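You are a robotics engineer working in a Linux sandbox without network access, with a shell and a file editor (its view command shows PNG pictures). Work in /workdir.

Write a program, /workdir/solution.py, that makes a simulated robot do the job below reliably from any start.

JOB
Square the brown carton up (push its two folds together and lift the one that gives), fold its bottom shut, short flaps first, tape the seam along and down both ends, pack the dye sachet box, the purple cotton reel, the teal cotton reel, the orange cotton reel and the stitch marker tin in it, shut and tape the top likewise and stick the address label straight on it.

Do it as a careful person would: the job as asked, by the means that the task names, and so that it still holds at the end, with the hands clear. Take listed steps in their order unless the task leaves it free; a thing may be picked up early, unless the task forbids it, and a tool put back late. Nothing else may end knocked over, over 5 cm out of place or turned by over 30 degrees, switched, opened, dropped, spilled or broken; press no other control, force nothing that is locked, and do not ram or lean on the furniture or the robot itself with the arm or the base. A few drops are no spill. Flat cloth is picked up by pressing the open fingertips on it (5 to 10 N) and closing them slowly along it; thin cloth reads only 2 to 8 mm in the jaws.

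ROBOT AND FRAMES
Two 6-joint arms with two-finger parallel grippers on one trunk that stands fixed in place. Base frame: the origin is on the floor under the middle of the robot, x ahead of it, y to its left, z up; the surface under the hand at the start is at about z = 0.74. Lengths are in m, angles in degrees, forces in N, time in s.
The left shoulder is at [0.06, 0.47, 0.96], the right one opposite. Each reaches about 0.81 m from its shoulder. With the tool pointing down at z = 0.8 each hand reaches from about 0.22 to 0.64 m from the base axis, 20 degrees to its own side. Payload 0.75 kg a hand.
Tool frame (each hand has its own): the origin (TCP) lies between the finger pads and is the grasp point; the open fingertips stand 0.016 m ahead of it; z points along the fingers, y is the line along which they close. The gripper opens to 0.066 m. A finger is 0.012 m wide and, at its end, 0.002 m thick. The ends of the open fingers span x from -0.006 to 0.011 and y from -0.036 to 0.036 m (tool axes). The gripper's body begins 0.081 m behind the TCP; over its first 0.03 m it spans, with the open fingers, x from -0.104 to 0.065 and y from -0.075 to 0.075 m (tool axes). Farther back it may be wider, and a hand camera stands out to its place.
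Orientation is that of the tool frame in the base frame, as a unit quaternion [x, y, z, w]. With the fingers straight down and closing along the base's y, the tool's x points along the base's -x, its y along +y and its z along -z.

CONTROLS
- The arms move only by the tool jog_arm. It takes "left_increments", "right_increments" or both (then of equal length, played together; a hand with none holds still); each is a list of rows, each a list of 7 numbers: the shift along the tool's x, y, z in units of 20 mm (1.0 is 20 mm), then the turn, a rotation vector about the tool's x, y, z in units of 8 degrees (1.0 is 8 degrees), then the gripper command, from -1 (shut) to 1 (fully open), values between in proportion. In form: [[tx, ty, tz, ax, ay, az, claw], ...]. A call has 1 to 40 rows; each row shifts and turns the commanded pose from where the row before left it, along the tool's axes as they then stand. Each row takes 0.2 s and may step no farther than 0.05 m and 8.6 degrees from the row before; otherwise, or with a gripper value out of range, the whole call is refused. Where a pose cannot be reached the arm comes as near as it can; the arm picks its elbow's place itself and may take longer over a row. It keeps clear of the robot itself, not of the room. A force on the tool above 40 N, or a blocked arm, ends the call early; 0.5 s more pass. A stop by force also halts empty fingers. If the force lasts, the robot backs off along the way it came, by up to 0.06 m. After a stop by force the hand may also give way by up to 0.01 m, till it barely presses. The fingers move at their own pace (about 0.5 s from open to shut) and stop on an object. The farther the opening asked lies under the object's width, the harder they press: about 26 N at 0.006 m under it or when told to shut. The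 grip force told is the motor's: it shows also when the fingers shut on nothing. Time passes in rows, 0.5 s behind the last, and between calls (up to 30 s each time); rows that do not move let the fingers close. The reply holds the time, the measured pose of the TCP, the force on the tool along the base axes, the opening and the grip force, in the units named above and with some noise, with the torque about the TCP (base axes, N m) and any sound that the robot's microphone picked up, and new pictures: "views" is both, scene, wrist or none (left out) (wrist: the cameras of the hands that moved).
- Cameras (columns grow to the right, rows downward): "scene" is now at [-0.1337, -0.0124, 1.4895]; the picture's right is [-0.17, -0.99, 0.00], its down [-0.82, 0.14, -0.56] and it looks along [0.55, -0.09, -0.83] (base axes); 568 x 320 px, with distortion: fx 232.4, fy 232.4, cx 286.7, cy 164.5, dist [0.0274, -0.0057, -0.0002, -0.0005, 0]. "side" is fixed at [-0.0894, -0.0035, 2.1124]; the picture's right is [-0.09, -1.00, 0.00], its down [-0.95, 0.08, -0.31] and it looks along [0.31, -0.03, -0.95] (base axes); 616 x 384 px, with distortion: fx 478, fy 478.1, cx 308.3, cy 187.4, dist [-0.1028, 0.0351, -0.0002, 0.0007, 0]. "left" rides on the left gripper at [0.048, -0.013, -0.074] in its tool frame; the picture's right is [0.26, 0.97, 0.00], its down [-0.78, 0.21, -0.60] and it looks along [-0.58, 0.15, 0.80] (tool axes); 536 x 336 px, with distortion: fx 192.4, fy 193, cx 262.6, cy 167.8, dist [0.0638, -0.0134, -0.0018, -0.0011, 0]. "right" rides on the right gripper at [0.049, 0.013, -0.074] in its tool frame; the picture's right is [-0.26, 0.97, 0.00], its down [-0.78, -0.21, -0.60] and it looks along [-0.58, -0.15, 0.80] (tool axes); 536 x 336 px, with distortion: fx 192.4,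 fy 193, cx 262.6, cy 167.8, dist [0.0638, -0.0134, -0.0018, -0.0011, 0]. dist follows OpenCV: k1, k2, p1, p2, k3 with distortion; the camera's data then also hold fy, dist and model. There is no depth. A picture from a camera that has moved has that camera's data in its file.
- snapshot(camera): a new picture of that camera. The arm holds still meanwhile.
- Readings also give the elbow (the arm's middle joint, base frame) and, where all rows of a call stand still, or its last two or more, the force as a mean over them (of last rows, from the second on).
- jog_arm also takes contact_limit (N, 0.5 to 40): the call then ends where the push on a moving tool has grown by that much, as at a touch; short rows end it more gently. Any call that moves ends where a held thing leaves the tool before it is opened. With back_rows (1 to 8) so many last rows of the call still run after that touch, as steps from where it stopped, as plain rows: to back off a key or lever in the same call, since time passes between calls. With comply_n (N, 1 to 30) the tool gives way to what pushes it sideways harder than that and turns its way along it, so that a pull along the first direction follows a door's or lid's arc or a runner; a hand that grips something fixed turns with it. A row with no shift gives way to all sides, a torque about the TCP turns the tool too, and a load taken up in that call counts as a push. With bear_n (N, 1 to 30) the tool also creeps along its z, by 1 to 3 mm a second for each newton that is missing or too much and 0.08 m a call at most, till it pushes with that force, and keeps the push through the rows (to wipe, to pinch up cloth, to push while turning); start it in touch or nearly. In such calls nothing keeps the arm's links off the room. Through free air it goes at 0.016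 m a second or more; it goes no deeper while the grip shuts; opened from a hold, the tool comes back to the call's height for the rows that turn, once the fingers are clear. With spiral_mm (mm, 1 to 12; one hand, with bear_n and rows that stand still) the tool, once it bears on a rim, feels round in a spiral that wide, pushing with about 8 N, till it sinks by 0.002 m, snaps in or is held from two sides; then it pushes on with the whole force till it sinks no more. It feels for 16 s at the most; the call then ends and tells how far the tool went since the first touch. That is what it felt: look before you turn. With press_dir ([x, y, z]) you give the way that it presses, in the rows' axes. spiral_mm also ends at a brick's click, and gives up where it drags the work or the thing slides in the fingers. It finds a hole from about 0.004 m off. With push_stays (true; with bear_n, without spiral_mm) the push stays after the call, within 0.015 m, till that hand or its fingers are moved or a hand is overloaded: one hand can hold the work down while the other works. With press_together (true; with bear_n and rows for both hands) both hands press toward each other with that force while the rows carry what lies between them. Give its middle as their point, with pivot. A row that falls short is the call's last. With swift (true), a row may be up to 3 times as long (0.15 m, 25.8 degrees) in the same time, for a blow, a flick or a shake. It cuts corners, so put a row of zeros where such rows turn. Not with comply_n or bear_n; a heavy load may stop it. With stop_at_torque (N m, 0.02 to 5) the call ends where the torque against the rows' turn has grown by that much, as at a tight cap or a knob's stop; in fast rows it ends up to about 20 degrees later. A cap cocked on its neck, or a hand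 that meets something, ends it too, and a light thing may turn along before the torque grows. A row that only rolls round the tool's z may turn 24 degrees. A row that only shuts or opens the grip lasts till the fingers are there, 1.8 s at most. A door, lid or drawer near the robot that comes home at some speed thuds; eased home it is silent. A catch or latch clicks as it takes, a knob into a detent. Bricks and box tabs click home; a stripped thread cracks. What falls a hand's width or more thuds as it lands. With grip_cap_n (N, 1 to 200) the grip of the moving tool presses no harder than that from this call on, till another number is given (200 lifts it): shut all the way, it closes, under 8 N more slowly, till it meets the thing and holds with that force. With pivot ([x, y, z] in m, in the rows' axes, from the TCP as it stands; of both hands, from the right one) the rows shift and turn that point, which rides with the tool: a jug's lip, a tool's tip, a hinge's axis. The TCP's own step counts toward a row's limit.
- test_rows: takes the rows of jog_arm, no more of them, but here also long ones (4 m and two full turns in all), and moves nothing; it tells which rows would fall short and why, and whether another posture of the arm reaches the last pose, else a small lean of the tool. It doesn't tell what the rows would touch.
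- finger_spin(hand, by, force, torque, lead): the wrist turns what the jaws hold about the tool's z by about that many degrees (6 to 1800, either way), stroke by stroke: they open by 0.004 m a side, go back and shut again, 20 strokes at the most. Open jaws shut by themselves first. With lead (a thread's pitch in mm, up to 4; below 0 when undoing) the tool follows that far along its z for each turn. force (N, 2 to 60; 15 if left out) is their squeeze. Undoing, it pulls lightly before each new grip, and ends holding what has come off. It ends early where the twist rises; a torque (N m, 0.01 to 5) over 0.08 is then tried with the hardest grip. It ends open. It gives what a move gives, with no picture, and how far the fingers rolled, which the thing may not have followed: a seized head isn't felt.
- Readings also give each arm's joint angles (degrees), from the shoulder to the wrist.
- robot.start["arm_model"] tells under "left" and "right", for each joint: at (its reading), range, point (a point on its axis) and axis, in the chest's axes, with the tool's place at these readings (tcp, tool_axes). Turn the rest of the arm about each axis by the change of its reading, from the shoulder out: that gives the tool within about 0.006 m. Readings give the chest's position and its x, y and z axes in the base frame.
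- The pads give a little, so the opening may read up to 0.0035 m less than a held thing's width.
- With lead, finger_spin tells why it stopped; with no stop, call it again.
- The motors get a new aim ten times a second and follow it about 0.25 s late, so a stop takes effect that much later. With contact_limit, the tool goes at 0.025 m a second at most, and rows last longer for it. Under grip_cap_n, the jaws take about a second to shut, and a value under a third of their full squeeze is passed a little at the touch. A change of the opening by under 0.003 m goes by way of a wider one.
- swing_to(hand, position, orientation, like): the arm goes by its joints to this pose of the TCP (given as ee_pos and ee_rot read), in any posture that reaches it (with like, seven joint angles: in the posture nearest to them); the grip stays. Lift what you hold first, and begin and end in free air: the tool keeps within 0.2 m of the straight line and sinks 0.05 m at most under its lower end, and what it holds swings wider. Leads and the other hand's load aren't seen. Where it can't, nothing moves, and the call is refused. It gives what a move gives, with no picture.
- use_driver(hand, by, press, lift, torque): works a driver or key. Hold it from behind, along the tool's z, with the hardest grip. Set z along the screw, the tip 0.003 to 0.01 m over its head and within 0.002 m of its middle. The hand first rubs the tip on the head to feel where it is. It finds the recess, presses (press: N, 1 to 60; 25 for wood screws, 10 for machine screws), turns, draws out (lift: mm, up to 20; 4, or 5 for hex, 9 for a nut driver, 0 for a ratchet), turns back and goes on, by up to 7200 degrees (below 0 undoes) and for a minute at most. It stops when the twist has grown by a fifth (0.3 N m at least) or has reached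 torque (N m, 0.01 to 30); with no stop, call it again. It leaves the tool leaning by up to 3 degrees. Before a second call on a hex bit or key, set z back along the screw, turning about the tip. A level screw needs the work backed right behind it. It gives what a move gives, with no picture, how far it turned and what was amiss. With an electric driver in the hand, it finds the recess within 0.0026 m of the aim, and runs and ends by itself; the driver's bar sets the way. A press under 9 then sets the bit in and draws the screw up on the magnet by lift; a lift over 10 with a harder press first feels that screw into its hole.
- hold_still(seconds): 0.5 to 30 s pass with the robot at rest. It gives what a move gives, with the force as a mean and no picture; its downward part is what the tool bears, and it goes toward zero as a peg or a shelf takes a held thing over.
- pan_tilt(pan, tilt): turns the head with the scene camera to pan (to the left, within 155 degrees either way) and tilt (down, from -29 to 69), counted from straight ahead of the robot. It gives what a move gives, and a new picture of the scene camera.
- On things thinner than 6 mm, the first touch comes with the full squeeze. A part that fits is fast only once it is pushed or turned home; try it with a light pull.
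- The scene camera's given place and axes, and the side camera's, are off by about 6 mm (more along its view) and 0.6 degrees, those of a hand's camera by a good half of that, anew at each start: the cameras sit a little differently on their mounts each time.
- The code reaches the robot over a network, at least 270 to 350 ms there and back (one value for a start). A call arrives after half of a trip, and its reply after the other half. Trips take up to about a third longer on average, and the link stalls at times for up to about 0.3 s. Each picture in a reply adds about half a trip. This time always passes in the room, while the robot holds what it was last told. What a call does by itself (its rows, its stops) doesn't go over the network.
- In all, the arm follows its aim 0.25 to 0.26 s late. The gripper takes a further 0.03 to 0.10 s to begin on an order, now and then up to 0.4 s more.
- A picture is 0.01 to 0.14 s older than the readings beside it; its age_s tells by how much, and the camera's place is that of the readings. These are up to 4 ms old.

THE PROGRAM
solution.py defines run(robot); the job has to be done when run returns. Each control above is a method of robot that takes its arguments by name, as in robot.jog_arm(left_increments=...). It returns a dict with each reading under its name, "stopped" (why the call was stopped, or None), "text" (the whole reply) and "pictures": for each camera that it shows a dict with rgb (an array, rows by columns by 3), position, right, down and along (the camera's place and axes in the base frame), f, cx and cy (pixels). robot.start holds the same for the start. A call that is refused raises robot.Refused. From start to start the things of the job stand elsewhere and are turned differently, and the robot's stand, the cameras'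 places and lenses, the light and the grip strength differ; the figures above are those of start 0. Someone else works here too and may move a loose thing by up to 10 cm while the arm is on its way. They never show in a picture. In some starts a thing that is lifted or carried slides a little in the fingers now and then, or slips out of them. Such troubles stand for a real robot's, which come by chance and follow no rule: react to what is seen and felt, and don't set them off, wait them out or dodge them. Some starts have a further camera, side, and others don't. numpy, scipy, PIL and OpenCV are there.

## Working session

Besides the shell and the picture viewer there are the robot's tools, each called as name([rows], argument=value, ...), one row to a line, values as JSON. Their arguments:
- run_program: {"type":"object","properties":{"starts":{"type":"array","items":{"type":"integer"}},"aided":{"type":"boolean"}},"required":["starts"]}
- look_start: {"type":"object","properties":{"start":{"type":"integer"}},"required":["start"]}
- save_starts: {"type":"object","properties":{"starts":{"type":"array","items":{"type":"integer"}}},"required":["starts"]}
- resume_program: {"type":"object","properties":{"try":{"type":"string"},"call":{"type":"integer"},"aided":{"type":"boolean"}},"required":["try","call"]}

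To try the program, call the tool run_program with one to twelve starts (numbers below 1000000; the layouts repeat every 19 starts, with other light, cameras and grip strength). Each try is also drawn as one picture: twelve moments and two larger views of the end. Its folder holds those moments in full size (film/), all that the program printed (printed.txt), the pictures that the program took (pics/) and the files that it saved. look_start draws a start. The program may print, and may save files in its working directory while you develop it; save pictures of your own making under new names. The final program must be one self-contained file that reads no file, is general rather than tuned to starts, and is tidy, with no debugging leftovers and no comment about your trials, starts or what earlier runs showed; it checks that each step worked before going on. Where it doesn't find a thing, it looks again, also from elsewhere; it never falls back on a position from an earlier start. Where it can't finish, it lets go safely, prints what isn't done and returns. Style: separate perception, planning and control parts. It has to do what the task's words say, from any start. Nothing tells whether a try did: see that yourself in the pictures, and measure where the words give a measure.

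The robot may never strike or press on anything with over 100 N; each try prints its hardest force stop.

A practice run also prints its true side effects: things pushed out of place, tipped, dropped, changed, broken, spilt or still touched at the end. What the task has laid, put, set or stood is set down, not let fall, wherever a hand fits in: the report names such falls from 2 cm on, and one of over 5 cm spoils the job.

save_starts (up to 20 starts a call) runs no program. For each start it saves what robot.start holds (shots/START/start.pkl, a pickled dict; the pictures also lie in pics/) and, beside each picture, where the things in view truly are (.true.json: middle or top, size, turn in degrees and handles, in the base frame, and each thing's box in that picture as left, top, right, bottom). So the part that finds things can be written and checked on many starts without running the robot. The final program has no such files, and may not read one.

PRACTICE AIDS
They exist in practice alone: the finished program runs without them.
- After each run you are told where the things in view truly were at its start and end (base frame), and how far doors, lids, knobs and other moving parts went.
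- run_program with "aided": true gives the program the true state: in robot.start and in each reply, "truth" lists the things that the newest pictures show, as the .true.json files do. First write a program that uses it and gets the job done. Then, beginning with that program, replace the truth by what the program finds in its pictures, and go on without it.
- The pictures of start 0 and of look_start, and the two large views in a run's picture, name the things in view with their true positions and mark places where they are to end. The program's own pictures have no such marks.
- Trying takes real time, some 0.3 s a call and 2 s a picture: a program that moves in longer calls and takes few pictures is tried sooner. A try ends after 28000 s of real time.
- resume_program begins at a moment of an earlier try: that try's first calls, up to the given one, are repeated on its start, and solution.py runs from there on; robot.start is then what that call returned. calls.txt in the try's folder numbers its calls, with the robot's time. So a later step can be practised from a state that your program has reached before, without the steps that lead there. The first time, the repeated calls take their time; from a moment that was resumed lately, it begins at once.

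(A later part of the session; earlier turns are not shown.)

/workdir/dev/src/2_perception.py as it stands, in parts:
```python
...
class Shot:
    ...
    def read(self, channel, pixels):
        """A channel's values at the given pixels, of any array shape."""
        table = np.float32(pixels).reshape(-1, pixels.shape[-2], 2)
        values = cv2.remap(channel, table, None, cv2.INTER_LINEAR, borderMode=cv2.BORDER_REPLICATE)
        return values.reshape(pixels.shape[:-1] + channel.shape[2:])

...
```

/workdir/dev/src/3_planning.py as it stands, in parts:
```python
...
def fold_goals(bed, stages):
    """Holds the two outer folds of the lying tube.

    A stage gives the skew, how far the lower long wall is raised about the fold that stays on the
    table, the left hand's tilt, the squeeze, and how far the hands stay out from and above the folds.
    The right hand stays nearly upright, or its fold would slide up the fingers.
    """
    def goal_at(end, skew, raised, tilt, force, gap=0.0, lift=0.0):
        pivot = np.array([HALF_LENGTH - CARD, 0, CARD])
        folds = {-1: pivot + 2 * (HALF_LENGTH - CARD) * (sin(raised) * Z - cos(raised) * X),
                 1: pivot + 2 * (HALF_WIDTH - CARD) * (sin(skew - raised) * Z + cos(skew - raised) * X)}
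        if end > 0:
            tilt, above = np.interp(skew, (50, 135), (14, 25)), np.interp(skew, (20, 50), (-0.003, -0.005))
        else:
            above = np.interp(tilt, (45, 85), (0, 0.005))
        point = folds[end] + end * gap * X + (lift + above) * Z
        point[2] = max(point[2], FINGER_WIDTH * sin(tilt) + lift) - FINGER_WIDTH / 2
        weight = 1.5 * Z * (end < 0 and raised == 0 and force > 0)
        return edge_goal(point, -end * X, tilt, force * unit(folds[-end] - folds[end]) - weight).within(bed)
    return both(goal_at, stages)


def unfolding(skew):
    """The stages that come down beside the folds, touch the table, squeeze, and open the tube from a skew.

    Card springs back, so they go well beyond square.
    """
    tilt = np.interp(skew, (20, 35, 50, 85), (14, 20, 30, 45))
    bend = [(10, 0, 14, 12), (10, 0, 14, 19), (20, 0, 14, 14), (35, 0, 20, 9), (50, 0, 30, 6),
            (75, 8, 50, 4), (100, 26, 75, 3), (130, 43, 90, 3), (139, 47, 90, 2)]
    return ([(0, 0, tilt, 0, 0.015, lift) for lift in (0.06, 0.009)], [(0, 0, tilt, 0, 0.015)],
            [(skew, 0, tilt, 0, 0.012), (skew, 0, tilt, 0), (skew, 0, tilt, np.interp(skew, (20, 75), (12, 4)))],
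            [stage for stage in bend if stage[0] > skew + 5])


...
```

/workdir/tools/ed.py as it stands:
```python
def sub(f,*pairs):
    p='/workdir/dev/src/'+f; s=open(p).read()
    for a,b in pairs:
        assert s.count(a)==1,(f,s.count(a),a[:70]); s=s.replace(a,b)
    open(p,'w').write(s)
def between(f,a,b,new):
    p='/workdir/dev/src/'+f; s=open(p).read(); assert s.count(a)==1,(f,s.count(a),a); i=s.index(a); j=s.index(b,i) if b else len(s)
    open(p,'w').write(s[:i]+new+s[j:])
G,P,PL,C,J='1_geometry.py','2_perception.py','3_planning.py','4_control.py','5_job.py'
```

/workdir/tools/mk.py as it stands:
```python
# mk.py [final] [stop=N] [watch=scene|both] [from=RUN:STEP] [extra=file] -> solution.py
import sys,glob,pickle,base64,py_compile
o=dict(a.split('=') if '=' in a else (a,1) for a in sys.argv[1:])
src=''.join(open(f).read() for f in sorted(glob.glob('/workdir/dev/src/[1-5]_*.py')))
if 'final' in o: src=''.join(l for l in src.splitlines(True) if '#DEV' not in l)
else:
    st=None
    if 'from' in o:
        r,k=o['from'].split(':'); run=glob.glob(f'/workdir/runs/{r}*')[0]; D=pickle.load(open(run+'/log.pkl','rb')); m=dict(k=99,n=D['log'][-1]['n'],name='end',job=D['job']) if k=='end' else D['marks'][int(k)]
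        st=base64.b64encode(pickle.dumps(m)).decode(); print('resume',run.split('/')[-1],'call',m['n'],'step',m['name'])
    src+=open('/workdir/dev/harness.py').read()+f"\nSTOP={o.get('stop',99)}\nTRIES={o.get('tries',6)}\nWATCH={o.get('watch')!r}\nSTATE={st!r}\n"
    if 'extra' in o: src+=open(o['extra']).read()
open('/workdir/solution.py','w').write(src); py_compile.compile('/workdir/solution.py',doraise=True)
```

```bash
cd /workdir; python3 - <<'E'
exec(open('/workdir/tools/ed.py').read())
sub(PL,("weight = 1.5 * Z * (end < 0 and raised == 0 and force > 0)","weight = (2 + 0.2 * force) * Z * (end < 0 and raised == 0 and gap <= 0)"),
("    The right hand stays nearly upright, or its fold would slide up the fingers.","    The left hand bears on the table; the right one stays nearly upright, or its fold would slide up the fingers."),
("bend = [(10, 0, 14, 12), (10, 0, 14, 19), (20, 0, 14, 14),","bend = [(10, 0, 14, 12, -0.002), (10, 0, 14, 19, -0.002), (20, 0, 14, 14),"),
("[(skew, 0, tilt, 0, 0.012), (skew, 0, tilt, 0), (skew, 0, tilt, np.interp(skew, (20, 75), (12, 4)))],","[(skew, 0, tilt, 0, 0.012), (skew, 0, tilt, 0, -0.003), (skew, 0, tilt, np.interp(skew, (20, 75), (12, 4)), -0.003)],"))
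E
python3 tools/mk.py tries=4
```

```text
(no output)
```

run_program(starts=[4,5,8,9,11,12,14,16], aided=true)

```text
start 4: the program ran to its end; ended at 426 s after 193 calls; force stops 0; side effects: none; picture: runs/083_start4/film.png
truly, at the start (base frame, m): dye sachet box middle [0.397, 0.239, 0.755], turned -101.0 degrees; brown carton inside top [0.294, -0.227, 0.818], turned -73.0 degrees; purple cotton reel middle [0.323, -0.002, 0.761], turned -87.0 degrees; teal cotton reel middle [0.276, 0.072, 0.761], turned -81.0 degrees; orange cotton reel middle [0.405, 0.013, 0.761], turned -78.0 degrees; stitch marker tin middle [0.485, 0.241, 0.753], turned 11.0 degrees; address label middle [0.497, 0.077, 0.815], turned -97.0 degrees; brown carton left wall middle [0.327, -0.181, 0.748], turned to 2.0 degrees (shut 90.0, open 0.0); brown carton left top flap middle [0.408, -0.157, 0.748], turned to 0.0 degrees (shut 90.0, open 0.0); brown carton front top flap middle [0.422, -0.189, 0.742], turned to 0.0 degrees (shut 90.0, open 0.0); label feeder middle [0.523, 0.073, 0.777], turned -97.0 degrees; brown carton left bottom flap middle [0.245, -0.205, 0.748], turned to 0.0 degrees (shut 90.0, open 0.0); brown carton front bottom flap middle [0.251, -0.24, 0.742], turned to 0.0 degrees (shut 90.0, open 0.0); brown carton back wall middle [0.379, -0.358, 0.751], turned to 178.0 degrees (shut 90.0, open 0.0); brown carton back top flap middle [0.465, -0.333, 0.751], turned to 0.0 degrees (shut 90.0, open 0.0); brown carton back bottom flap middle [0.294, -0.384, 0.751], turned to 0.0 degrees (shut 90.0, open 0.0)
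truly, at the end (base frame, m): brown carton middle [0.347, -0.108, 0.742], turned -103.0 degrees; dye sachet box middle [0.397, 0.239, 0.755], turned -101.0 degrees; brown carton inside top [0.304, -0.097, 0.818], turned -103.0 degrees; purple cotton reel middle [0.563, 0.186, 0.761], turned -132.0 degrees; teal cotton reel middle [0.582, 0.277, 0.761], turned -66.0 degrees; orange cotton reel middle [0.446, 0.157, 0.761], turned -124.0 degrees; stitch marker tin middle [0.485, 0.241, 0.753], turned 11.0 degrees; address label middle [0.497, 0.077, 0.815], turned -97.0 degrees; brown carton right wall middle [0.316, -0.24, 0.814], turned to 70.8 degrees (shut 90.0, open 0.0); brown carton left wall middle [0.367, -0.023, 0.815], turned to 70.8 degrees (shut 90.0, open 0.0); brown carton right top flap middle [0.399, -0.26, 0.814], turned to 0.0 degrees (shut 90.0, open 0.0); brown carton left bottom flap middle [0.285, -0.003, 0.815], turned to 0.0 degrees (shut 90.0, open 0.0); brown carton right bottom flap middle [0.234, -0.221, 0.814], turned to 0.1 degrees (shut 90.0, open 0.0); brown carton left top flap middle [0.45, -0.042, 0.815], turned to 0.0 degrees (shut 90.0, open 0.0); brown carton back wall middle [0.336, -0.155, 0.887], turned to 109.2 degrees (shut 90.0, open 0.0); brown carton back top flap middle [0.423, -0.176, 0.887], turned to 0.2 degrees (shut 90.0, open 0.0)
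truly, parts that move: brown carton left wall turns from 90 (shut) to 0 (open) degrees: 2 at the start, 2 to 135 on the way, 70.8 at the end; brown carton left top flap turns from 90 (shut) to 0 (open) degrees: 0 at the start, 0 to 0 on the way, 0 at the end; brown carton front top flap turns from 90 (shut) to 0 (open) degrees: 0 at the start, 0 to 0.5 on the way, 0.5 at the end; brown carton left bottom flap turns from 90 (shut) to 0 (open) degrees: 0 at the start, 0 to 0 on the way, 0 at the end; brown carton front bottom flap turns from 90 (shut) to 0 (open) degrees: 0 at the start, 0 to 1.2 on the way, 1.2 at the end; brown carton back wall turns from 90 (shut) to 0 (open) degrees: 178 at the start, 45 to 178 on the way, 109.2 at the end; brown carton back top flap turns from 90 (shut) to 0 (open) degrees: 0 at the start, 0 to 0.2 on the way, 0.2 at the end; brown carton back bottom flap turns from 90 (shut) to 0 (open) degrees: 0 at the start, 0 to 0.1 on the way, 0.1 at the end
Trying again: the carton has slipped from the fingers.
Trying again: the right arm cannot reach [ 0.31 -0.27  0.82].
Trying again: the right arm cannot reach [ 0.31 -0.27  0.82].

start 5: the program ran to its end; ended at 1277 s after 578 calls; force stops 0; side effects: none; picture: runs/083_start5/film.png
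truly, at the start (base frame, m): dye sachet box middle [0.286, 0.185, 0.755], turned -95.0 degrees; brown carton inside top [0.222, -0.266, 0.818], turned -83.0 degrees; purple cotton reel middle [0.216, -0.069, 0.761], turned -74.0 degrees; teal cotton reel middle [0.415, -0.072, 0.761], turned 74.0 degrees; orange cotton reel middle [0.32, -0.032, 0.761], turned -102.0 degrees; stitch marker tin middle [0.341, 0.087, 0.753], turned 126.0 degrees; address label middle [0.45, 0.11, 0.815], turned -65.0 degrees; label feeder middle [0.473, 0.121, 0.777], turned -65.0 degrees; brown carton left top flap middle [0.346, -0.215, 0.748], turned to 0.0 degrees (shut 90.0, open 0.0); brown carton left wall middle [0.261, -0.226, 0.748], turned to 2.0 degrees (shut 90.0, open 0.0); brown carton front top flap middle [0.354, -0.249, 0.742], turned to 0.0 degrees (shut 90.0, open 0.0); brown carton back top flap middle [0.373, -0.398, 0.751], turned to 0.0 degrees (shut 90.0, open 0.0); brown carton back wall middle [0.285, -0.409, 0.751], turned to 178.0 degrees (shut 90.0, open 0.0); brown carton left bottom flap middle [0.177, -0.236, 0.748], turned to 0.0 degrees (shut 90.0, open 0.0); brown carton front bottom flap middle [0.178, -0.272, 0.742], turned to 0.0 degrees (shut 90.0, open 0.0); brown carton back bottom flap middle [0.197, -0.42, 0.751], turned to 0.0 degrees (shut 90.0, open 0.0)
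truly, at the end (base frame, m): brown carton middle [0.401, -0.107, 0.792], turned -42.0 degrees; dye sachet box middle [0.309, -0.171, 0.761], turned -130.0 degrees; brown carton inside top [0.35, -0.165, 0.748], turned -42.0 degrees; purple cotton reel middle [0.343, -0.215, 0.767], turned 110.0 degrees; teal cotton reel middle [0.374, -0.174, 0.767], turned 41.0 degrees; orange cotton reel middle [0.366, -0.124, 0.766], turned 19.0 degrees; stitch marker tin middle [0.368, -0.15, 0.801], turned 145.0 degrees; address label middle [0.375, -0.144, 0.845], turned -131.0 degrees; red tape gun middle [0.452, -0.665, 0.769], turned 17.0 degrees; brown carton back top flap middle [0.329, -0.198, 0.843], turned to 90.6 degrees (shut 90.0, open 0.0); brown carton back wall middle [0.304, -0.227, 0.792], turned to 92.6 degrees (shut 90.0, open 0.0); brown carton right top flap middle [0.407, -0.218, 0.83], turned to 103.1 degrees (shut 90.0, open 0.0)
truly, parts that move: brown carton left top flap turns from 90 (shut) to 0 (open) degrees: 0 at the start, 0 to 172 on the way, 103.3 at the end; brown carton left wall turns from 90 (shut) to 0 (open) degrees: 2 at the start, 2 to 135 on the way, 87.4 at the end; brown carton front top flap turns from 90 (shut) to 0 (open) degrees: 0 at the start, -70 to 90.7 on the way, 90.7 at the end; brown carton back top flap turns from 90 (shut) to 0 (open) degrees: 0 at the start, -77.5 to 90.7 on the way, 90.6 at the end; brown carton back wall turns from 90 (shut) to 0 (open) degrees: 178 at the start, 45 to 178 on the way, 92.6 at the end; brown carton left bottom flap turns from 90 (shut) to 0 (open) degrees: 0 at the start, 0 to 169.1 on the way, 89.8 at the end; brown carton front bottom flap turns from 90 (shut) to 0 (open) degrees: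 0 at the start, 0 to 90.6 on the way, 90.1 at the end; brown carton back bottom flap turns from 90 (shut) to 0 (open) degrees: 0 at the start, 0 to 90.7 on the way, 90.1 at the end
Trying again: the purple cotton reel is not where it was.

start 8: the program ran to its end; ended at 1075 s after 468 calls; force stops 0; side effects: none; picture: runs/083_start8/film.png
truly, at the start (base frame, m): brown carton middle [0.33, -0.031, 0.742], turned -82.0 degrees; dye sachet box middle [0.327, 0.301, 0.755], turned 46.0 degrees; brown carton inside top [0.286, -0.037, 0.818], turned -82.0 degrees; purple cotton reel middle [0.389, 0.135, 0.761], turned -165.0 degrees; teal cotton reel middle [0.306, 0.188, 0.761], turned -169.0 degrees; orange cotton reel middle [0.511, 0.022, 0.761], turned -91.0 degrees; stitch marker tin middle [0.431, 0.209, 0.753], turned -177.0 degrees; address label middle [0.579, 0.136, 0.815], turned -98.0 degrees; brown carton left bottom flap middle [0.242, -0.007, 0.748], turned to 0.0 degrees (shut 90.0, open 0.0); brown carton front bottom flap middle [0.242, -0.043, 0.742], turned to 0.0 degrees (shut 90.0, open 0.0); brown carton left wall middle [0.326, 0.004, 0.748], turned to 2.0 degrees (shut 90.0, open 0.0); brown carton back bottom flap middle [0.263, -0.191, 0.751], turned to 0.0 degrees (shut 90.0, open 0.0); brown carton back wall middle [0.351, -0.179, 0.751], turned to 178.0 degrees (shut 90.0, open 0.0); brown carton left top flap middle [0.41, 0.015, 0.748], turned to 0.0 degrees (shut 90.0, open 0.0); brown carton front top flap middle [0.418, -0.019, 0.742], turned to 0.0 degrees (shut 90.0, open 0.0); brown carton back top flap middle [0.439, -0.167, 0.751], turned to 0.0 degrees (shut 90.0, open 0.0)
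truly, at the end (base frame, m): brown carton middle [0.394, -0.042, 0.792], turned -33.0 degrees; dye sachet box middle [0.314, -0.117, 0.761], turned -125.0 degrees; brown carton inside top [0.352, -0.106, 0.748], turned -33.0 degrees; purple cotton reel middle [0.347, -0.161, 0.767], turned 163.0 degrees; teal cotton reel middle [0.377, -0.107, 0.766], turned -94.0 degrees; orange cotton reel middle [0.361, -0.058, 0.767], turned -77.0 degrees; stitch marker tin middle [0.369, -0.084, 0.801], turned -91.0 degrees; address label middle [0.376, -0.081, 0.845], turned -122.0 degrees; red tape gun middle [0.409, -0.457, 0.769], turned 12.0 degrees
truly, parts that move: brown carton left bottom flap turns from 90 (shut) to 0 (open) degrees: 0 at the start, 0 to 172 on the way, 89.7 at the end; brown carton front bottom flap turns from 90 (shut) to 0 (open) degrees: 0 at the start, 0 to 90.7 on the way, 90.1 at the end; brown carton left wall turns from 90 (shut) to 0 (open) degrees: 2 at the start, 2 to 135 on the way, 87.5 at the end; brown carton back bottom flap turns from 90 (shut) to 0 (open) degrees: 0 at the start, 0 to 90.7 on the way, 90.1 at the end; brown carton back wall turns from 90 (shut) to 0 (open) degrees: 178 at the start, 45 to 178 on the way, 92.5 at the end; brown carton left top flap turns from 90 (shut) to 0 (open) degrees: 0 at the start, 0 to 172 on the way, 104.5 at the end; brown carton front top flap turns from 90 (shut) to 0 (open) degrees: 0 at the start, -75.9 to 90.7 on the way, 90.7 at the end; brown carton back top flap turns from 90 (shut) to 0 (open) degrees: 0 at the start, -77.1 to 90.7 on the way, 90.5 at the end

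start 9: the program ran to its end; ended at 335 s after 147 calls; force stops 0; side effects: none; picture: runs/083_start9/film.png
truly, at the start (base frame, m): dye sachet box middle [0.258, 0.37, 0.755], turned -95.0 degrees; brown carton inside top [0.297, -0.045, 0.818], turned -90.0 degrees; purple cotton reel middle [0.348, 0.229, 0.761], turned -4.0 degrees; teal cotton reel middle [0.403, 0.117, 0.761], turned 169.0 degrees; orange cotton reel middle [0.293, 0.116, 0.761], turned 87.0 degrees; stitch marker tin middle [0.363, 0.39, 0.753], turned 113.0 degrees; address label middle [0.462, 0.23, 0.815], turned -90.0 degrees; label feeder middle [0.488, 0.23, 0.777], turned -90.0 degrees; brown carton left wall middle [0.342, -0.01, 0.748], turned to 2.0 degrees (shut 90.0, open 0.0); brown carton left top flap middle [0.427, -0.01, 0.748], turned to 0.0 degrees (shut 90.0, open 0.0); brown carton left bottom flap middle [0.257, -0.01, 0.748], turned to 0.0 degrees (shut 90.0, open 0.0); brown carton front top flap middle [0.431, -0.045, 0.742], turned to 0.0 degrees (shut 90.0, open 0.0); brown carton front bottom flap middle [0.253, -0.045, 0.742], turned to 0.0 degrees (shut 90.0, open 0.0); brown carton back wall middle [0.342, -0.195, 0.751], turned to 178.0 degrees (shut 90.0, open 0.0); brown carton back top flap middle [0.431, -0.195, 0.751], turned to 0.0 degrees (shut 90.0, open 0.0); brown carton back bottom flap middle [0.253, -0.195, 0.751], turned to 0.0 degrees (shut 90.0, open 0.0)
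truly, at the end (base frame, m): brown carton middle [0.388, 0.056, 0.742], turned -138.0 degrees; dye sachet box middle [0.258, 0.37, 0.755], turned -95.0 degrees; brown carton inside top [0.358, 0.089, 0.818], turned -138.0 degrees; purple cotton reel middle [0.352, 0.249, 0.761], turned -4.0 degrees; teal cotton reel middle [0.446, 0.36, 0.761], turned -161.0 degrees; orange cotton reel middle [0.535, 0.363, 0.761], turned 60.0 degrees; stitch marker tin middle [0.363, 0.39, 0.753], turned 113.0 degrees; address label middle [0.462, 0.23, 0.815], turned -90.0 degrees; brown carton back top flap middle [0.383, -0.068, 0.867], turned to 0.1 degrees (shut 90.0, open 0.0); brown carton back wall middle [0.323, -0.003, 0.867], turned to 125.8 degrees (shut 90.0, open 0.0); brown carton back bottom flap middle [0.263, 0.063, 0.868], turned to -1.2 degrees (shut 90.0, open 0.0); brown carton right top flap middle [0.331, -0.111, 0.804], turned to 1.2 degrees (shut 90.0, open 0.0); brown carton right wall middle [0.273, -0.048, 0.803], turned to 54.2 degrees (shut 90.0, open 0.0); brown carton left bottom flap middle [0.38, 0.164, 0.805], turned to 0.9 degrees (shut 90.0, open 0.0); brown carton left wall middle [0.438, 0.102, 0.806], turned to 54.2 degrees (shut 90.0, open 0.0); brown carton right bottom flap middle [0.216, 0.015, 0.804], turned to 1.3 degrees (shut 90.0, open 0.0)
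truly, parts that move: brown carton left wall turns from 90 (shut) to 0 (open) degrees: 2 at the start, 2 to 135 on the way, 54.2 at the end; brown carton left top flap turns from 90 (shut) to 0 (open) degrees: 0 at the start, 0 to 0.2 on the way, 0.2 at the end; brown carton left bottom flap turns from 90 (shut) to 0 (open) degrees: 0 at the start, 0 to 0.9 on the way, 0.9 at the end; brown carton front top flap turns from 90 (shut) to 0 (open) degrees: 0 at the start, 0 to 1.2 on the way, 1.1 at the end; brown carton front bottom flap turns from 90 (shut) to 0 (open) degrees: 0 at the start, 0 to 1.1 on the way, 1.1 at the end; brown carton back wall turns from 90 (shut) to 0 (open) degrees: 178 at the start, 45 to 178 on the way, 125.8 at the end; brown carton back top flap turns from 90 (shut) to 0 (open) degrees: 0 at the start, 0 to 0.1 on the way, 0.1 at the end; brown carton back bottom flap turns from 90 (shut) to 0 (open) degrees: 0 at the start, -7.4 to 0.4 on the way, -1.2 at the end
Trying again: the carton has slipped from the fingers.
Trying again: a pose was out of reach.
Trying again: a pose was out of reach.

start 11: the program ran to its end; ended at 1228 s after 528 calls; force stops 0; side effects: none; picture: runs/083_start11/film.png
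truly, at the start (base frame, m): brown carton middle [0.362, -0.177, 0.742], turned -84.0 degrees; dye sachet box middle [0.53, 0.242, 0.755], turned -79.0 degrees; brown carton inside top [0.318, -0.182, 0.818], turned -84.0 degrees; purple cotton reel middle [0.271, 0.013, 0.761], turned 67.0 degrees; teal cotton reel middle [0.408, 0.294, 0.761], turned -115.0 degrees; orange cotton reel middle [0.369, 0.082, 0.761], turned -10.0 degrees; stitch marker tin middle [0.37, 0.16, 0.753], turned -8.0 degrees; address label middle [0.485, 0.098, 0.815], turned -108.0 degrees; label feeder middle [0.509, 0.09, 0.777], turned -108.0 degrees; brown carton left wall middle [0.358, -0.143, 0.748], turned to 2.0 degrees (shut 90.0, open 0.0); brown carton left bottom flap middle [0.273, -0.152, 0.748], turned to 0.0 degrees (shut 90.0, open 0.0); brown carton front bottom flap middle [0.274, -0.187, 0.742], turned to 0.0 degrees (shut 90.0, open 0.0); brown carton left top flap middle [0.442, -0.133, 0.748], turned to 0.0 degrees (shut 90.0, open 0.0); brown carton front top flap middle [0.45, -0.167, 0.742], turned to 0.0 degrees (shut 90.0, open 0.0); brown carton back wall middle [0.379, -0.326, 0.751], turned to 178.0 degrees (shut 90.0, open 0.0); brown carton back bottom flap middle [0.29, -0.336, 0.751], turned to 0.0 degrees (shut 90.0, open 0.0)
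truly, at the end (base frame, m): brown carton middle [0.391, -0.014, 0.792], turned -43.0 degrees; dye sachet box middle [0.297, -0.082, 0.761], turned -132.0 degrees; brown carton inside top [0.339, -0.071, 0.748], turned -43.0 degrees; purple cotton reel middle [0.326, -0.123, 0.767], turned 25.0 degrees; teal cotton reel middle [0.361, -0.077, 0.766], turned -76.0 degrees; orange cotton reel middle [0.355, -0.027, 0.767], turned -6.0 degrees; stitch marker tin middle [0.36, -0.05, 0.801], turned 99.0 degrees; address label middle [0.36, -0.05, 0.845], turned -132.0 degrees; red tape gun middle [0.447, -0.57, 0.769], turned 17.0 degrees
truly, parts that move: brown carton left wall turns from 90 (shut) to 0 (open) degrees: 2 at the start, 2 to 135 on the way, 87.4 at the end; brown carton left bottom flap turns from 90 (shut) to 0 (open) degrees: 0 at the start, 0 to 172 on the way, 89.8 at the end; brown carton front bottom flap turns from 90 (shut) to 0 (open) degrees: 0 at the start, -1.4 to 90.7 on the way, 90.1 at the end; brown carton left top flap turns from 90 (shut) to 0 (open) degrees: 0 at the start, 0 to 172 on the way, 103.9 at the end; brown carton front top flap turns from 90 (shut) to 0 (open) degrees: 0 at the start, -77.7 to 90.7 on the way, 90.7 at the end; brown carton back wall turns from 90 (shut) to 0 (open) degrees: 178 at the start, 45 to 178 on the way, 92.6 at the end; brown carton back bottom flap turns from 90 (shut) to 0 (open) degrees: 0 at the start, -1.5 to 90.7 on the way, 90.1 at the end; brown carton back top flap turns from 90 (shut) to 0 (open) degrees: 0 at the start, -77.8 to 90.7 on the way, 90.5 at the end
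Trying again: the carton has slipped from the fingers.
Trying again: the carton has slipped from the fingers.
Trying again: the carton has slipped from the fingers.

start 12: the program ran to its end; ended at 1511 s after 638 calls; force stops 0; side effects: none; picture: runs/083_start12/film.png
truly, at the start (base frame, m): brown carton middle [0.35, -0.147, 0.742], turned -78.0 degrees; dye sachet box middle [0.258, 0.274, 0.755], turned 161.0 degrees; brown carton inside top [0.306, -0.156, 0.818], turned -78.0 degrees; purple cotton reel middle [0.383, 0.226, 0.761], turned -56.0 degrees; teal cotton reel middle [0.248, 0.042, 0.761], turned -80.0 degrees; orange cotton reel middle [0.39, 0.015, 0.761], turned 96.0 degrees; stitch marker tin middle [0.363, 0.102, 0.753], turned -30.0 degrees; address label middle [0.484, 0.084, 0.815], turned -96.0 degrees; brown carton left wall middle [0.343, -0.113, 0.748], turned to 2.0 degrees (shut 90.0, open 0.0); brown carton left bottom flap middle [0.26, -0.13, 0.748], turned to 0.0 degrees (shut 90.0, open 0.0); brown carton left top flap middle [0.426, -0.096, 0.748], turned to 0.0 degrees (shut 90.0, open 0.0); brown carton front bottom flap middle [0.263, -0.165, 0.742], turned to 0.0 degrees (shut 90.0, open 0.0); brown carton front top flap middle [0.437, -0.129, 0.742], turned to 0.0 degrees (shut 90.0, open 0.0); brown carton back wall middle [0.38, -0.294, 0.751], turned to 178.0 degrees (shut 90.0, open 0.0); brown carton back bottom flap middle [0.293, -0.312, 0.751], turned to 0.0 degrees (shut 90.0, open 0.0); label feeder middle [0.51, 0.081, 0.777], turned -96.0 degrees
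truly, at the end (base frame, m): brown carton middle [0.41, -0.072, 0.792], turned -43.0 degrees; dye sachet box middle [0.319, -0.136, 0.761], turned -130.0 degrees; teal cotton reel middle [0.385, -0.133, 0.767], turned 90.0 degrees; orange cotton reel middle [0.374, -0.077, 0.767], turned -96.0 degrees; stitch marker tin middle [0.378, -0.115, 0.801], turned -178.0 degrees; address label middle [0.384, -0.11, 0.845], turned -132.0 degrees; red tape gun middle [0.379, -0.552, 0.769], turned 5.0 degrees
truly, parts that move: brown carton left wall turns from 90 (shut) to 0 (open) degrees: 2 at the start, 2 to 135 on the way, 87.5 at the end; brown carton left bottom flap turns from 90 (shut) to 0 (open) degrees: 0 at the start, 0 to 172 on the way, 89.8 at the end; brown carton left top flap turns from 90 (shut) to 0 (open) degrees: 0 at the start, 0 to 172 on the way, 103.7 at the end; brown carton front bottom flap turns from 90 (shut) to 0 (open) degrees: 0 at the start, -1 to 90.7 on the way, 90.1 at the end; brown carton front top flap turns from 90 (shut) to 0 (open) degrees: 0 at the start, -78.3 to 90.7 on the way, 90.7 at the end; brown carton back wall turns from 90 (shut) to 0 (open) degrees: 178 at the start, 45 to 178 on the way, 92.5 at the end; brown carton back bottom flap turns from 90 (shut) to 0 (open) degrees: 0 at the start, 0 to 90.7 on the way, 90.1 at the end; brown carton back top flap turns from 90 (shut) to 0 (open) degrees: 0 at the start, -78.8 to 90.7 on the way, 90.4 at the end
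Trying again: the stitch marker tin is not where it was.
Trying again: the tape does not run along the seam and down both ends.
Trying again: the tape does not run along the seam and down both ends.

start 14: the program ran to its end; ended at 1209 s after 533 calls; force stops 0; side effects: none; picture: runs/083_start14/film.png
truly, at the start (base frame, m): brown carton middle [0.345, -0.122, 0.742], turned -87.0 degrees; dye sachet box middle [0.406, 0.216, 0.755], turned 13.0 degrees; brown carton inside top [0.3, -0.124, 0.818], turned -87.0 degrees; purple cotton reel middle [0.274, 0.055, 0.761], turned -64.0 degrees; teal cotton reel middle [0.297, 0.171, 0.761], turned 1.0 degrees; orange cotton reel middle [0.378, 0.115, 0.761], turned -141.0 degrees; stitch marker tin middle [0.439, 0.308, 0.753], turned 134.0 degrees; address label middle [0.525, 0.182, 0.815], turned -105.0 degrees; brown carton left top flap middle [0.428, -0.083, 0.748], turned to 0.0 degrees (shut 90.0, open 0.0); brown carton left wall middle [0.343, -0.087, 0.748], turned to 2.0 degrees (shut 90.0, open 0.0); brown carton front top flap middle [0.433, -0.118, 0.742], turned to 0.0 degrees (shut 90.0, open 0.0); brown carton back top flap middle [0.44, -0.268, 0.751], turned to 0.0 degrees (shut 90.0, open 0.0); brown carton back wall middle [0.352, -0.272, 0.751], turned to 178.0 degrees (shut 90.0, open 0.0); brown carton left bottom flap middle [0.258, -0.091, 0.748], turned to 0.0 degrees (shut 90.0, open 0.0); brown carton front bottom flap middle [0.256, -0.127, 0.742], turned to 0.0 degrees (shut 90.0, open 0.0); brown carton back bottom flap middle [0.263, -0.276, 0.751], turned to 0.0 degrees (shut 90.0, open 0.0)
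truly, at the end (base frame, m): brown carton middle [0.393, -0.041, 0.792], turned -34.0 degrees; dye sachet box middle [0.313, -0.115, 0.761], turned -126.0 degrees; brown carton inside top [0.35, -0.104, 0.748], turned -34.0 degrees; purple cotton reel middle [0.347, -0.156, 0.767], turned -39.0 degrees; teal cotton reel middle [0.377, -0.108, 0.767], turned 65.0 degrees; orange cotton reel middle [0.359, -0.06, 0.766], turned -55.0 degrees; stitch marker tin middle [0.367, -0.082, 0.801], turned -141.0 degrees; address label middle [0.367, -0.081, 0.845], turned -124.0 degrees; red tape gun middle [0.422, -0.515, 0.769], turned 1.0 degrees
truly, parts that move: brown carton left top flap turns from 90 (shut) to 0 (open) degrees: 0 at the start, 0 to 169.4 on the way, 103 at the end; brown carton left wall turns from 90 (shut) to 0 (open) degrees: 2 at the start, 2 to 135 on the way, 87.5 at the end; brown carton front top flap turns from 90 (shut) to 0 (open) degrees: 0 at the start, -73.4 to 90.7 on the way, 90.7 at the end; brown carton back top flap turns from 90 (shut) to 0 (open) degrees: 0 at the start, -79.8 to 90.7 on the way, 90.7 at the end; brown carton back wall turns from 90 (shut) to 0 (open) degrees: 178 at the start, 45 to 178 on the way, 92.5 at the end; brown carton left bottom flap turns from 90 (shut) to 0 (open) degrees: 0 at the start, 0 to 168.4 on the way, 89.8 at the end; brown carton front bottom flap turns from 90 (shut) to 0 (open) degrees: 0 at the start, 0 to 90.9 on the way, 90.1 at the end; brown carton back bottom flap turns from 90 (shut) to 0 (open) degrees: 0 at the start, 0 to 90.9 on the way, 90.1 at the end
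Trying again: the orange cotton reel is not where it was.
Trying again: the stitch marker tin is not where it was.

start 16: the program ran to its end; ended at 1042 s after 460 calls; force stops 0; side effects: none; picture: runs/083_start16/film.png
truly, at the start (base frame, m): brown carton middle [0.343, -0.254, 0.742], turned -86.0 degrees; dye sachet box middle [0.274, 0.121, 0.755], turned -52.0 degrees; brown carton inside top [0.299, -0.257, 0.818], turned -86.0 degrees; purple cotton reel middle [0.356, -0.051, 0.761], turned 141.0 degrees; teal cotton reel middle [0.42, 0.211, 0.761], turned 5.0 degrees; orange cotton reel middle [0.364, 0.099, 0.761], turned 16.0 degrees; stitch marker tin middle [0.263, -0.082, 0.753], turned 171.0 degrees; address label middle [0.525, -0.014, 0.815], turned -74.0 degrees; brown carton back wall middle [0.353, -0.404, 0.751], turned to 178.0 degrees (shut 90.0, open 0.0); brown carton back top flap middle [0.442, -0.398, 0.751], turned to 0.0 degrees (shut 90.0, open 0.0); brown carton left wall middle [0.341, -0.219, 0.748], turned to 2.0 degrees (shut 90.0, open 0.0); brown carton front top flap middle [0.432, -0.248, 0.742], turned to 0.0 degrees (shut 90.0, open 0.0); brown carton left top flap middle [0.426, -0.213, 0.748], turned to 0.0 degrees (shut 90.0, open 0.0); brown carton back bottom flap middle [0.264, -0.409, 0.751], turned to 0.0 degrees (shut 90.0, open 0.0); brown carton front bottom flap middle [0.255, -0.26, 0.742], turned to 0.0 degrees (shut 90.0, open 0.0); brown carton left bottom flap middle [0.256, -0.225, 0.748], turned to 0.0 degrees (shut 90.0, open 0.0)
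truly, at the end (base frame, m): brown carton middle [0.384, -0.03, 0.792], turned -43.0 degrees; dye sachet box middle [0.292, -0.097, 0.761], turned -132.0 degrees; brown carton inside top [0.332, -0.086, 0.748], turned -43.0 degrees; purple cotton reel middle [0.318, -0.139, 0.767], turned 100.0 degrees; teal cotton reel middle [0.361, -0.088, 0.767], turned 56.0 degrees; orange cotton reel middle [0.348, -0.033, 0.767], turned 124.0 degrees; stitch marker tin middle [0.35, -0.065, 0.801], turned -21.0 degrees; address label middle [0.525, -0.014, 0.815], turned -74.0 degrees; brown carton left top flap middle [0.281, -0.036, 0.83], turned to 103.8 degrees (shut 90.0, open 0.0); brown carton front top flap middle [0.365, -0.05, 0.869], turned to 46.2 degrees (shut 90.0, open 0.0); red tape gun middle [0.51, -0.533, 0.769], turned 116.0 degrees; brown carton left wall middle [0.252, -0.012, 0.792], turned to 87.4 degrees (shut 90.0, open 0.0); brown carton back top flap middle [0.303, -0.127, 0.869], turned to 46.2 degrees (shut 90.0, open 0.0); brown carton left bottom flap middle [0.281, -0.037, 0.746], turned to 89.9 degrees (shut 90.0, open 0.0); brown carton front bottom flap middle [0.358, -0.058, 0.742], turned to 90.2 degrees (shut 90.0, open 0.0); brown carton right top flap middle [0.388, -0.14, 0.83], turned to 103.8 degrees (shut 90.0, open 0.0)
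truly, parts that move: brown carton back wall turns from 90 (shut) to 0 (open) degrees: 178 at the start, 45 to 178 on the way, 92.6 at the end; brown carton back top flap turns from 90 (shut) to 0 (open) degrees: 0 at the start, -78.4 to 90.7 on the way, 46.2 at the end; brown carton left wall turns from 90 (shut) to 0 (open) degrees: 2 at the start, 2 to 135 on the way, 87.4 at the end; brown carton front top flap turns from 90 (shut) to 0 (open) degrees: 0 at the start, -77.8 to 90.7 on the way, 46.2 at the end; brown carton left top flap turns from 90 (shut) to 0 (open) degrees: 0 at the start, 0 to 172 on the way, 103.8 at the end; brown carton back bottom flap turns from 90 (shut) to 0 (open) degrees: 0 at the start, -1.1 to 90.7 on the way, 90.1 at the end; brown carton front bottom flap turns from 90 (shut) to 0 (open) degrees: 0 at the start, -1.4 to 90.7 on the way, 90.2 at the end; brown carton left bottom flap turns from 90 (shut) to 0 (open) degrees: 0 at the start, 0 to 172 on the way, 89.9 at the end
Trying again: stopped in row 20 (right hand): the held thing left the tool.
The tape gun has slipped from the fingers.
Trying again: the tape gun is not where it was.
Trying again: the tape gun is not where it was.
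Trying again: the tape gun is not where it was.
```

```bash
cd /workdir; wc -l dev/src/*.py; ls runs 2>/dev/null | tail -20; ls
```

```text
   375 dev/src/1_geometry.py
   493 dev/src/2_perception.py
   807 dev/src/3_planning.py
   217 dev/src/4_control.py
   547 dev/src/5_job.py
  2439 total
076_start4
077_start4
078_start1
078_start2
078_start4
078_start5
078_start6
078_start7
079_start6
080_start6
081_start4
082_start4
083_start11
083_start12
083_start14
083_start16
083_start4
083_start5
083_start8
083_start9
__pycache__
dev
pics
runs
shots
solution.py
start0
tools
view
```

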